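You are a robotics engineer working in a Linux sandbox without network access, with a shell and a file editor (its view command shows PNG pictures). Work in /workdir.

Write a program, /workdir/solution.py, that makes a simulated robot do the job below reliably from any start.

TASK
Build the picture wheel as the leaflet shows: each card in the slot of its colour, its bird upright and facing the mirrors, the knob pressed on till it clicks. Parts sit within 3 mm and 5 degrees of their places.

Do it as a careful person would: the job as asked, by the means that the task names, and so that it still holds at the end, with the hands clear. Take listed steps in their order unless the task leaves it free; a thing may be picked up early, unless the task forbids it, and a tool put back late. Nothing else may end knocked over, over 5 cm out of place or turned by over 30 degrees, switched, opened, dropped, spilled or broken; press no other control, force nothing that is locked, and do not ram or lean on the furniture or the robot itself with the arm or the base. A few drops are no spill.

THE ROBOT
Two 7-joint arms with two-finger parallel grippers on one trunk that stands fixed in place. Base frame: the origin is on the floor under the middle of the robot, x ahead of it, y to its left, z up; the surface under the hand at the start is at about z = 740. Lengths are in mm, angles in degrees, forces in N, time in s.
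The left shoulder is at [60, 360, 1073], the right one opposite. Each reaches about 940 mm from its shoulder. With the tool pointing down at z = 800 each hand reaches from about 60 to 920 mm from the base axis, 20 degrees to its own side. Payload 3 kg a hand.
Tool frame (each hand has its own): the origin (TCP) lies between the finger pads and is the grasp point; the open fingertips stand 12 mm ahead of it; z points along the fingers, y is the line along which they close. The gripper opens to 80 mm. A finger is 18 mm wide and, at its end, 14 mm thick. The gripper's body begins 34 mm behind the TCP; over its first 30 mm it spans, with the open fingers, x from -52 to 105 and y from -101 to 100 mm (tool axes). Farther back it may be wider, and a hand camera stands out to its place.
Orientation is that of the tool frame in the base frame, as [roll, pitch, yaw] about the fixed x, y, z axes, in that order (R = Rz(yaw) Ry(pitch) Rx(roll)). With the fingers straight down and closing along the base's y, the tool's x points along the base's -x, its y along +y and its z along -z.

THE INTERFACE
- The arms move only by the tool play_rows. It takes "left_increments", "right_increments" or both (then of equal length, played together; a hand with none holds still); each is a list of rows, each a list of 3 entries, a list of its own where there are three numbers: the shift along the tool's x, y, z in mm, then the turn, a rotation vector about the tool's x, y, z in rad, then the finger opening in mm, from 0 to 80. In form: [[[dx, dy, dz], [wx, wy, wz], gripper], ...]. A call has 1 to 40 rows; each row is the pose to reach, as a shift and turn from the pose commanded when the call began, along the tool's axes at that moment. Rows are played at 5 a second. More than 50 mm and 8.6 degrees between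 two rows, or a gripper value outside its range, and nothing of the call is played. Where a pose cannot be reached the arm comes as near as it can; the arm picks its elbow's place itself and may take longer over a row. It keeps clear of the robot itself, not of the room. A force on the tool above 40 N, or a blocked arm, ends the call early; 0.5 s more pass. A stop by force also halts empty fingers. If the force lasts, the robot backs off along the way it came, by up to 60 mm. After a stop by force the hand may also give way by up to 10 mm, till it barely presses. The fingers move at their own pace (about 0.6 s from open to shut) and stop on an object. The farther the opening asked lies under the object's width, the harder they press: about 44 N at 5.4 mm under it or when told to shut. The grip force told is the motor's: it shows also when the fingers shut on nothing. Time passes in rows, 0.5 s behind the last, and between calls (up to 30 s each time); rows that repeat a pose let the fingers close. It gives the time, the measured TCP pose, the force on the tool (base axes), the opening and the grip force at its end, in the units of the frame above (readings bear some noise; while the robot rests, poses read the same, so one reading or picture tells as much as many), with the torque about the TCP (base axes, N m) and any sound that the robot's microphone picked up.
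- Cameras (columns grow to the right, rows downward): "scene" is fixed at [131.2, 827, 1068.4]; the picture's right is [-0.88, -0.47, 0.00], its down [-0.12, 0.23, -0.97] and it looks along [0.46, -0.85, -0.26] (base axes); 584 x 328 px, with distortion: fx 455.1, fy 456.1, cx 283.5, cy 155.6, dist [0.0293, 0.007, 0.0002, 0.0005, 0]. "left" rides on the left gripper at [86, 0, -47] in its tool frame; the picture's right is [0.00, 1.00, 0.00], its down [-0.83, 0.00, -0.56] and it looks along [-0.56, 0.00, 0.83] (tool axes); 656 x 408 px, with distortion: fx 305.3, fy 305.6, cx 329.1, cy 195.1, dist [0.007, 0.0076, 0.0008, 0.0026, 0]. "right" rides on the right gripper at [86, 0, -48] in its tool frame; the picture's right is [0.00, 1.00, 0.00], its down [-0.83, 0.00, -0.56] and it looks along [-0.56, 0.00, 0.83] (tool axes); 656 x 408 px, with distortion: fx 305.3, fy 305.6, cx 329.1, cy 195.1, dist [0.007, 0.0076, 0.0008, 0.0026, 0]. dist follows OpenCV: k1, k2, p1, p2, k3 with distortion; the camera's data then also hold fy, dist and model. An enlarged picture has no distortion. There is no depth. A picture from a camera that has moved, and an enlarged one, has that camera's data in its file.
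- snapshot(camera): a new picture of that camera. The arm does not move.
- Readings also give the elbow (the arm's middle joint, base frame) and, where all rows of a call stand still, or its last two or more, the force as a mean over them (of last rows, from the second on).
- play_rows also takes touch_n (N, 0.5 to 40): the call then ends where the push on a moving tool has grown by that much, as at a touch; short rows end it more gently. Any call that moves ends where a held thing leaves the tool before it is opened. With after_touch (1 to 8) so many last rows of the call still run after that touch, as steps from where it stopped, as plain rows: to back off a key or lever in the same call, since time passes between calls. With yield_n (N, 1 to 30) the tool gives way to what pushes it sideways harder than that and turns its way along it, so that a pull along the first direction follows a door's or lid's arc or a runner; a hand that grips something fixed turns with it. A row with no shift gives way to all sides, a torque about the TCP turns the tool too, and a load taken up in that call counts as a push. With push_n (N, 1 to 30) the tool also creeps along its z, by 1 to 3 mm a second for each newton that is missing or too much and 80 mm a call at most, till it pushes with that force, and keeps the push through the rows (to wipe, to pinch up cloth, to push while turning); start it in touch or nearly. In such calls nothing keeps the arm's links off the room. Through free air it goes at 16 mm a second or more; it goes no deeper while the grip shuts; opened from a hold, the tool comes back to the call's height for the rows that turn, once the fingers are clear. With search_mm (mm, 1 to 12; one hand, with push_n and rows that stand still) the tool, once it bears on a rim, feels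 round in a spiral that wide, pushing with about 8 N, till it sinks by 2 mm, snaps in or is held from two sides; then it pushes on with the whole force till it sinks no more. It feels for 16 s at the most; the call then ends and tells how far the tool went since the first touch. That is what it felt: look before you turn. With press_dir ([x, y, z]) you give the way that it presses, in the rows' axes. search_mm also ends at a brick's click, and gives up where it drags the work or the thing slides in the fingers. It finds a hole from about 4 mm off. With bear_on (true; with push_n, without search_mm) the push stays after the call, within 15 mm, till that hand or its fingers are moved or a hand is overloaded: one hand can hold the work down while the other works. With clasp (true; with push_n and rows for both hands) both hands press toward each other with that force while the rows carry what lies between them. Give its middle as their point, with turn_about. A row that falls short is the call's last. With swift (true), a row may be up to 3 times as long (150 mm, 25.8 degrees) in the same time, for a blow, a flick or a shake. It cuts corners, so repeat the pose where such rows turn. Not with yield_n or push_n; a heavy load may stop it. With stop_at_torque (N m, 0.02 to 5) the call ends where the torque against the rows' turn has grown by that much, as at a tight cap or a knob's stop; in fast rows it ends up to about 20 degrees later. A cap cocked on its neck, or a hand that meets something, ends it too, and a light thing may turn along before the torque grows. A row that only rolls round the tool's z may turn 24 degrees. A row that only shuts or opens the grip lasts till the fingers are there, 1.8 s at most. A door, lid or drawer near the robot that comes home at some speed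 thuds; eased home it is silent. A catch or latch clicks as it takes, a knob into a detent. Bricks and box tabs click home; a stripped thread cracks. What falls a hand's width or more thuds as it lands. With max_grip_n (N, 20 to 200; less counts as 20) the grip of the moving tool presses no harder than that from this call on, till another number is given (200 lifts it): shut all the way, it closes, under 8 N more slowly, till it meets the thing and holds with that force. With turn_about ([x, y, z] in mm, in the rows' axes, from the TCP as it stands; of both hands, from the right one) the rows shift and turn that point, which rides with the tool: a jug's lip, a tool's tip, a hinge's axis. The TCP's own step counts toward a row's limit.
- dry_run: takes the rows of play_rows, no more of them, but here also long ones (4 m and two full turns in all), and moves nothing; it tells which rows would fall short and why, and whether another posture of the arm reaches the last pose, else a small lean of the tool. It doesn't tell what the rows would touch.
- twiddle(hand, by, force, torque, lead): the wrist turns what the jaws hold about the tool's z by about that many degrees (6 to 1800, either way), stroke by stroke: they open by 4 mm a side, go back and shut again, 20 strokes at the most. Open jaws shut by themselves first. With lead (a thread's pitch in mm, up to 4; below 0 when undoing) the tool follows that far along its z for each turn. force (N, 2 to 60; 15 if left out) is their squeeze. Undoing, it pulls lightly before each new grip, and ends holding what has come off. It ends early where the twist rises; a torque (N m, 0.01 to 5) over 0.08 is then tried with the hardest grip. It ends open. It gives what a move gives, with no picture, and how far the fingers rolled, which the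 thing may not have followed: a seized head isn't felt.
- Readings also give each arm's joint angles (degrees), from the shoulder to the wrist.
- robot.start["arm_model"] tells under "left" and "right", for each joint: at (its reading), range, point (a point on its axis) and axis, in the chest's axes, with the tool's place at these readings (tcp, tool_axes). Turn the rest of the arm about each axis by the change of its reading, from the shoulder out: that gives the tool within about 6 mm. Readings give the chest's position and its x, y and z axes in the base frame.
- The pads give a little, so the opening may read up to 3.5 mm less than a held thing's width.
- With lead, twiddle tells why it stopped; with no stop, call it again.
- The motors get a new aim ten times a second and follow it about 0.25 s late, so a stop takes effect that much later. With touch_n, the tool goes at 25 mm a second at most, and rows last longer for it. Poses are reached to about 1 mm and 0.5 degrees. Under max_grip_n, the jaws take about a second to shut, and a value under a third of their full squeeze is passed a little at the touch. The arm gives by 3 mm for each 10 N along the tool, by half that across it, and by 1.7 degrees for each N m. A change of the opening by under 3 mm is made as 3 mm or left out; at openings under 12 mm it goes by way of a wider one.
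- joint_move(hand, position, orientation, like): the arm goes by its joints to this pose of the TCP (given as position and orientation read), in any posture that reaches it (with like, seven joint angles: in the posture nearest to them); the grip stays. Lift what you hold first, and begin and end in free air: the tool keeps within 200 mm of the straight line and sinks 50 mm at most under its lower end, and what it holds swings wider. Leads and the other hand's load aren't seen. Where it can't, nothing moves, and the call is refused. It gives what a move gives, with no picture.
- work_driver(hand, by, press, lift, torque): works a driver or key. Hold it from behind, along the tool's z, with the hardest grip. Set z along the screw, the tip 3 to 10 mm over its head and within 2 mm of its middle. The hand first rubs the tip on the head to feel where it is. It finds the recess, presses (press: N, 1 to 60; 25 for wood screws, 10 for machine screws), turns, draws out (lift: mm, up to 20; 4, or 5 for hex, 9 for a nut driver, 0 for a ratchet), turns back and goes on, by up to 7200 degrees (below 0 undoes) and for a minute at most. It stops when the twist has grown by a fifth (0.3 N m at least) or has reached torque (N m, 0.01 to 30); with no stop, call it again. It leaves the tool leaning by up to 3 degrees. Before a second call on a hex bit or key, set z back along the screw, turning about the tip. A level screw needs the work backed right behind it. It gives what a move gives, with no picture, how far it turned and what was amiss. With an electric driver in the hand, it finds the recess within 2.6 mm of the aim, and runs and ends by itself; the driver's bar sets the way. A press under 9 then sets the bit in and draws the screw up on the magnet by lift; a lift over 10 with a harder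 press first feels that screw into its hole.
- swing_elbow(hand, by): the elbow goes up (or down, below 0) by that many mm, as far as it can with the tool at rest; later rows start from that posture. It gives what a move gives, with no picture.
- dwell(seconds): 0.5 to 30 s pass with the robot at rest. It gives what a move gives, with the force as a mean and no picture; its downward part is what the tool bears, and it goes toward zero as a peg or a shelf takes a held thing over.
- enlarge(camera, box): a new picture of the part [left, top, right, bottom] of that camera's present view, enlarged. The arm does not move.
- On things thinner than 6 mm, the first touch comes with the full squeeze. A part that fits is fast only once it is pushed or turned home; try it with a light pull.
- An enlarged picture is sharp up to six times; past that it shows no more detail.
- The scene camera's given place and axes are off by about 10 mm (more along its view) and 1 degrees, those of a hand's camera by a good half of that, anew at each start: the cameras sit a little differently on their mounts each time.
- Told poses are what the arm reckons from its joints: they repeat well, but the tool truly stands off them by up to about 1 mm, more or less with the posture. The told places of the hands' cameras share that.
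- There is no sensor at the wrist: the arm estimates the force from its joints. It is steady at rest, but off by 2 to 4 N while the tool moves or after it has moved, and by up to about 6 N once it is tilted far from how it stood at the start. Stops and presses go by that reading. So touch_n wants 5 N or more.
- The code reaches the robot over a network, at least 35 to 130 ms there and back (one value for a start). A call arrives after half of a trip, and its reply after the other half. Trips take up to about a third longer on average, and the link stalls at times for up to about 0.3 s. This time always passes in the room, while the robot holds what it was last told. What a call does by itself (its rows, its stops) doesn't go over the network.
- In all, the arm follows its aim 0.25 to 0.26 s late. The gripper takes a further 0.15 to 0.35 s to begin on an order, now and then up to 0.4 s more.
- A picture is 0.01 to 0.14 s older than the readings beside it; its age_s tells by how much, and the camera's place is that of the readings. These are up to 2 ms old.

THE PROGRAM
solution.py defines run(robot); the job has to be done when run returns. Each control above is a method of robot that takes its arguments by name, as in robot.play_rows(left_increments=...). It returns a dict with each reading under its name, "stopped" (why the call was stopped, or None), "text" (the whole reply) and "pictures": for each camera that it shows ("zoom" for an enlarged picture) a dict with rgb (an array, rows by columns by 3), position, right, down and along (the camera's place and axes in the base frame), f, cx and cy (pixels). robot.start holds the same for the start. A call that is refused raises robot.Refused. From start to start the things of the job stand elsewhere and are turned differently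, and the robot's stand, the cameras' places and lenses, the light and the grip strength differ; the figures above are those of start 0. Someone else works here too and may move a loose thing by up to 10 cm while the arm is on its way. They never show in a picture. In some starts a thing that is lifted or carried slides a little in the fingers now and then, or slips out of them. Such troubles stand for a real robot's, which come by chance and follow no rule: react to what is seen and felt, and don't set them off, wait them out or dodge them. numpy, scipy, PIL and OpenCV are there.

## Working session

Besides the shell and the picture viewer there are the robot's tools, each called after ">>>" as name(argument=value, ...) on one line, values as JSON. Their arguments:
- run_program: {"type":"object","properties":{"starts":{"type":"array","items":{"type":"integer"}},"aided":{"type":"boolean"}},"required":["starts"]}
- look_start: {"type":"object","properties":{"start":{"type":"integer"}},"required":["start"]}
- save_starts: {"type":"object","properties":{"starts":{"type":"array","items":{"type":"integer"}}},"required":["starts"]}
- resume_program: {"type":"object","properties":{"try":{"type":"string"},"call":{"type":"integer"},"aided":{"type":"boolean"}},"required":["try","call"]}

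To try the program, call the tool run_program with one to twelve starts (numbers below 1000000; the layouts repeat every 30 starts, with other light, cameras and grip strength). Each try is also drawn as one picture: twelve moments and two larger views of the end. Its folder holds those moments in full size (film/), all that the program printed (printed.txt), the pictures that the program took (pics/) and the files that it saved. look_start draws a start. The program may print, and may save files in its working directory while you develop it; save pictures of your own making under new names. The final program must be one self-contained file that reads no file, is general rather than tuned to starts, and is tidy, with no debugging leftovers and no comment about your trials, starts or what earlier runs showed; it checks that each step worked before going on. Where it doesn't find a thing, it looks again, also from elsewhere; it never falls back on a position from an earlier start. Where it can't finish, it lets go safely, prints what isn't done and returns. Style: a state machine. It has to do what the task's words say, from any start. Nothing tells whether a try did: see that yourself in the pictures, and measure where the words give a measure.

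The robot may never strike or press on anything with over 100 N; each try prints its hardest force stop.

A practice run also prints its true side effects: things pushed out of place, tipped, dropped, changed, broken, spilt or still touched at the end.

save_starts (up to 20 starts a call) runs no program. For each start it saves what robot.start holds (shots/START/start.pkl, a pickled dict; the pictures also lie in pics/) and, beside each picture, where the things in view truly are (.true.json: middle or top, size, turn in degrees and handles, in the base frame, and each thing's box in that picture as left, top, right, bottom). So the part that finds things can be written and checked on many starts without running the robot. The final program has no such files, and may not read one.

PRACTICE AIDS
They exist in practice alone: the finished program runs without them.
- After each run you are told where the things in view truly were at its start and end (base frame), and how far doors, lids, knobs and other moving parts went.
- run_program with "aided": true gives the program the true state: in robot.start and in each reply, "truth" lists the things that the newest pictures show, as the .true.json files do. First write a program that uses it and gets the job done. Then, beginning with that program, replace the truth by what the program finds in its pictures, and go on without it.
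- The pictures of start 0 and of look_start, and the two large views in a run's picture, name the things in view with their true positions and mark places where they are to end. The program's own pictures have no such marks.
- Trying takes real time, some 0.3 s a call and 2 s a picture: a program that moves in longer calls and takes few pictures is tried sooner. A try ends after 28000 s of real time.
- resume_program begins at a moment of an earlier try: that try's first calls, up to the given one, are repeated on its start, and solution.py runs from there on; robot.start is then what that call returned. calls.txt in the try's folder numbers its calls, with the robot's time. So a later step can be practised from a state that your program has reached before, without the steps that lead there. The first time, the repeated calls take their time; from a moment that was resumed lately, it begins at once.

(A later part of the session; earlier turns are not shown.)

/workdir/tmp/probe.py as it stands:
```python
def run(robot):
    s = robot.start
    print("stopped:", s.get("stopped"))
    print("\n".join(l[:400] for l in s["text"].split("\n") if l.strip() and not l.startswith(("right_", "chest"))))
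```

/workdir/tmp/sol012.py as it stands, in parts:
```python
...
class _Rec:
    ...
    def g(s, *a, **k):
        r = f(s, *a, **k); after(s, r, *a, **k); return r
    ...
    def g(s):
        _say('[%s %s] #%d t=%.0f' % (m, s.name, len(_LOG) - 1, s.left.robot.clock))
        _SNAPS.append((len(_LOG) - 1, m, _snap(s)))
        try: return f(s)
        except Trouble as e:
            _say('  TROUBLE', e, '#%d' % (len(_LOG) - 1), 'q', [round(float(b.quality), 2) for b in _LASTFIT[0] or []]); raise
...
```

```bash
cd /workdir && cp solution.py tmp/probe.py && cp tmp/final_063.py solution.py && wc -l solution.py
```

```text
2096 solution.py
```

```bash
cd /workdir && cmp solution.py runs/065_start294/solution.py && cmp solution.py runs/064_start270/solution.py && cmp solution.py runs/063_start260/solution.py && echo "identical to the tested file"; python -c "
import runpy; g=runpy.run_path('solution.py'); print('run defined:', callable(g['run']))"; awk 'length>120' solution.py | wc -l; grep -n -E "^(import|from) " solution.py; echo "--- leftovers:"; grep -n -i -E "\bopen\(|pickle|imread|imwrite|truth|debug|todo|trial|sleep" solution.py; echo "--- prints:"; grep -n "print(" solution.py; echo "--- events:"; grep -H -v "The picture wheel is built" runs/06[345]_start*/printed.txt | sed 's#runs/##; s#/printed.txt##'; grep -l "The picture wheel is built" runs/06[345]_start*/printed.txt | wc -l
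```

```text
identical to the tested file
run defined: True
0
10:import functools
11:import itertools
13:import cv2
14:import numpy as np
15:from scipy.interpolate import RegularGridInterpolator
16:from scipy.spatial import ConvexHull
17:from scipy.spatial.transform import Rotation
--- leftovers:
--- prints:
1243:                print(f"{self.name}: {trouble}")
1729:        print(f"{self.name}: its picture does not show")
1961:            print(f"{name}: it does not sit right")
2045:                print(f"{name}: it needs a closer look")
2092:        print("Not done: " + ", ".join(undone) if undone else "The picture wheel is built.")
--- events:
063_start260:bearing: it does not sit right
064_start270:drum: the drum is not where it was
064_start272:drum: the drum slipped out of the fingers
064_start273:drum: the drum slipped out of the fingers
064_start273:orange: the orange slipped out of the fingers
064_start277:bearing: it does not sit right
064_start278:bearing: the bearing slipped out of the fingers
064_start278:bearing: the bearing is not in its place on the wheel
064_start279:bearing: it does not sit right
064_start280:foot: the right camera could not be calibrated
065_start289:bearing: the bearing slipped out of the fingers
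065_start289:knob: the knob slipped out of the fingers
065_start292:bearing: it does not sit right
065_start292:drum: the drum is not where it was
065_start293:red: the red slipped out of the fingers
25
```

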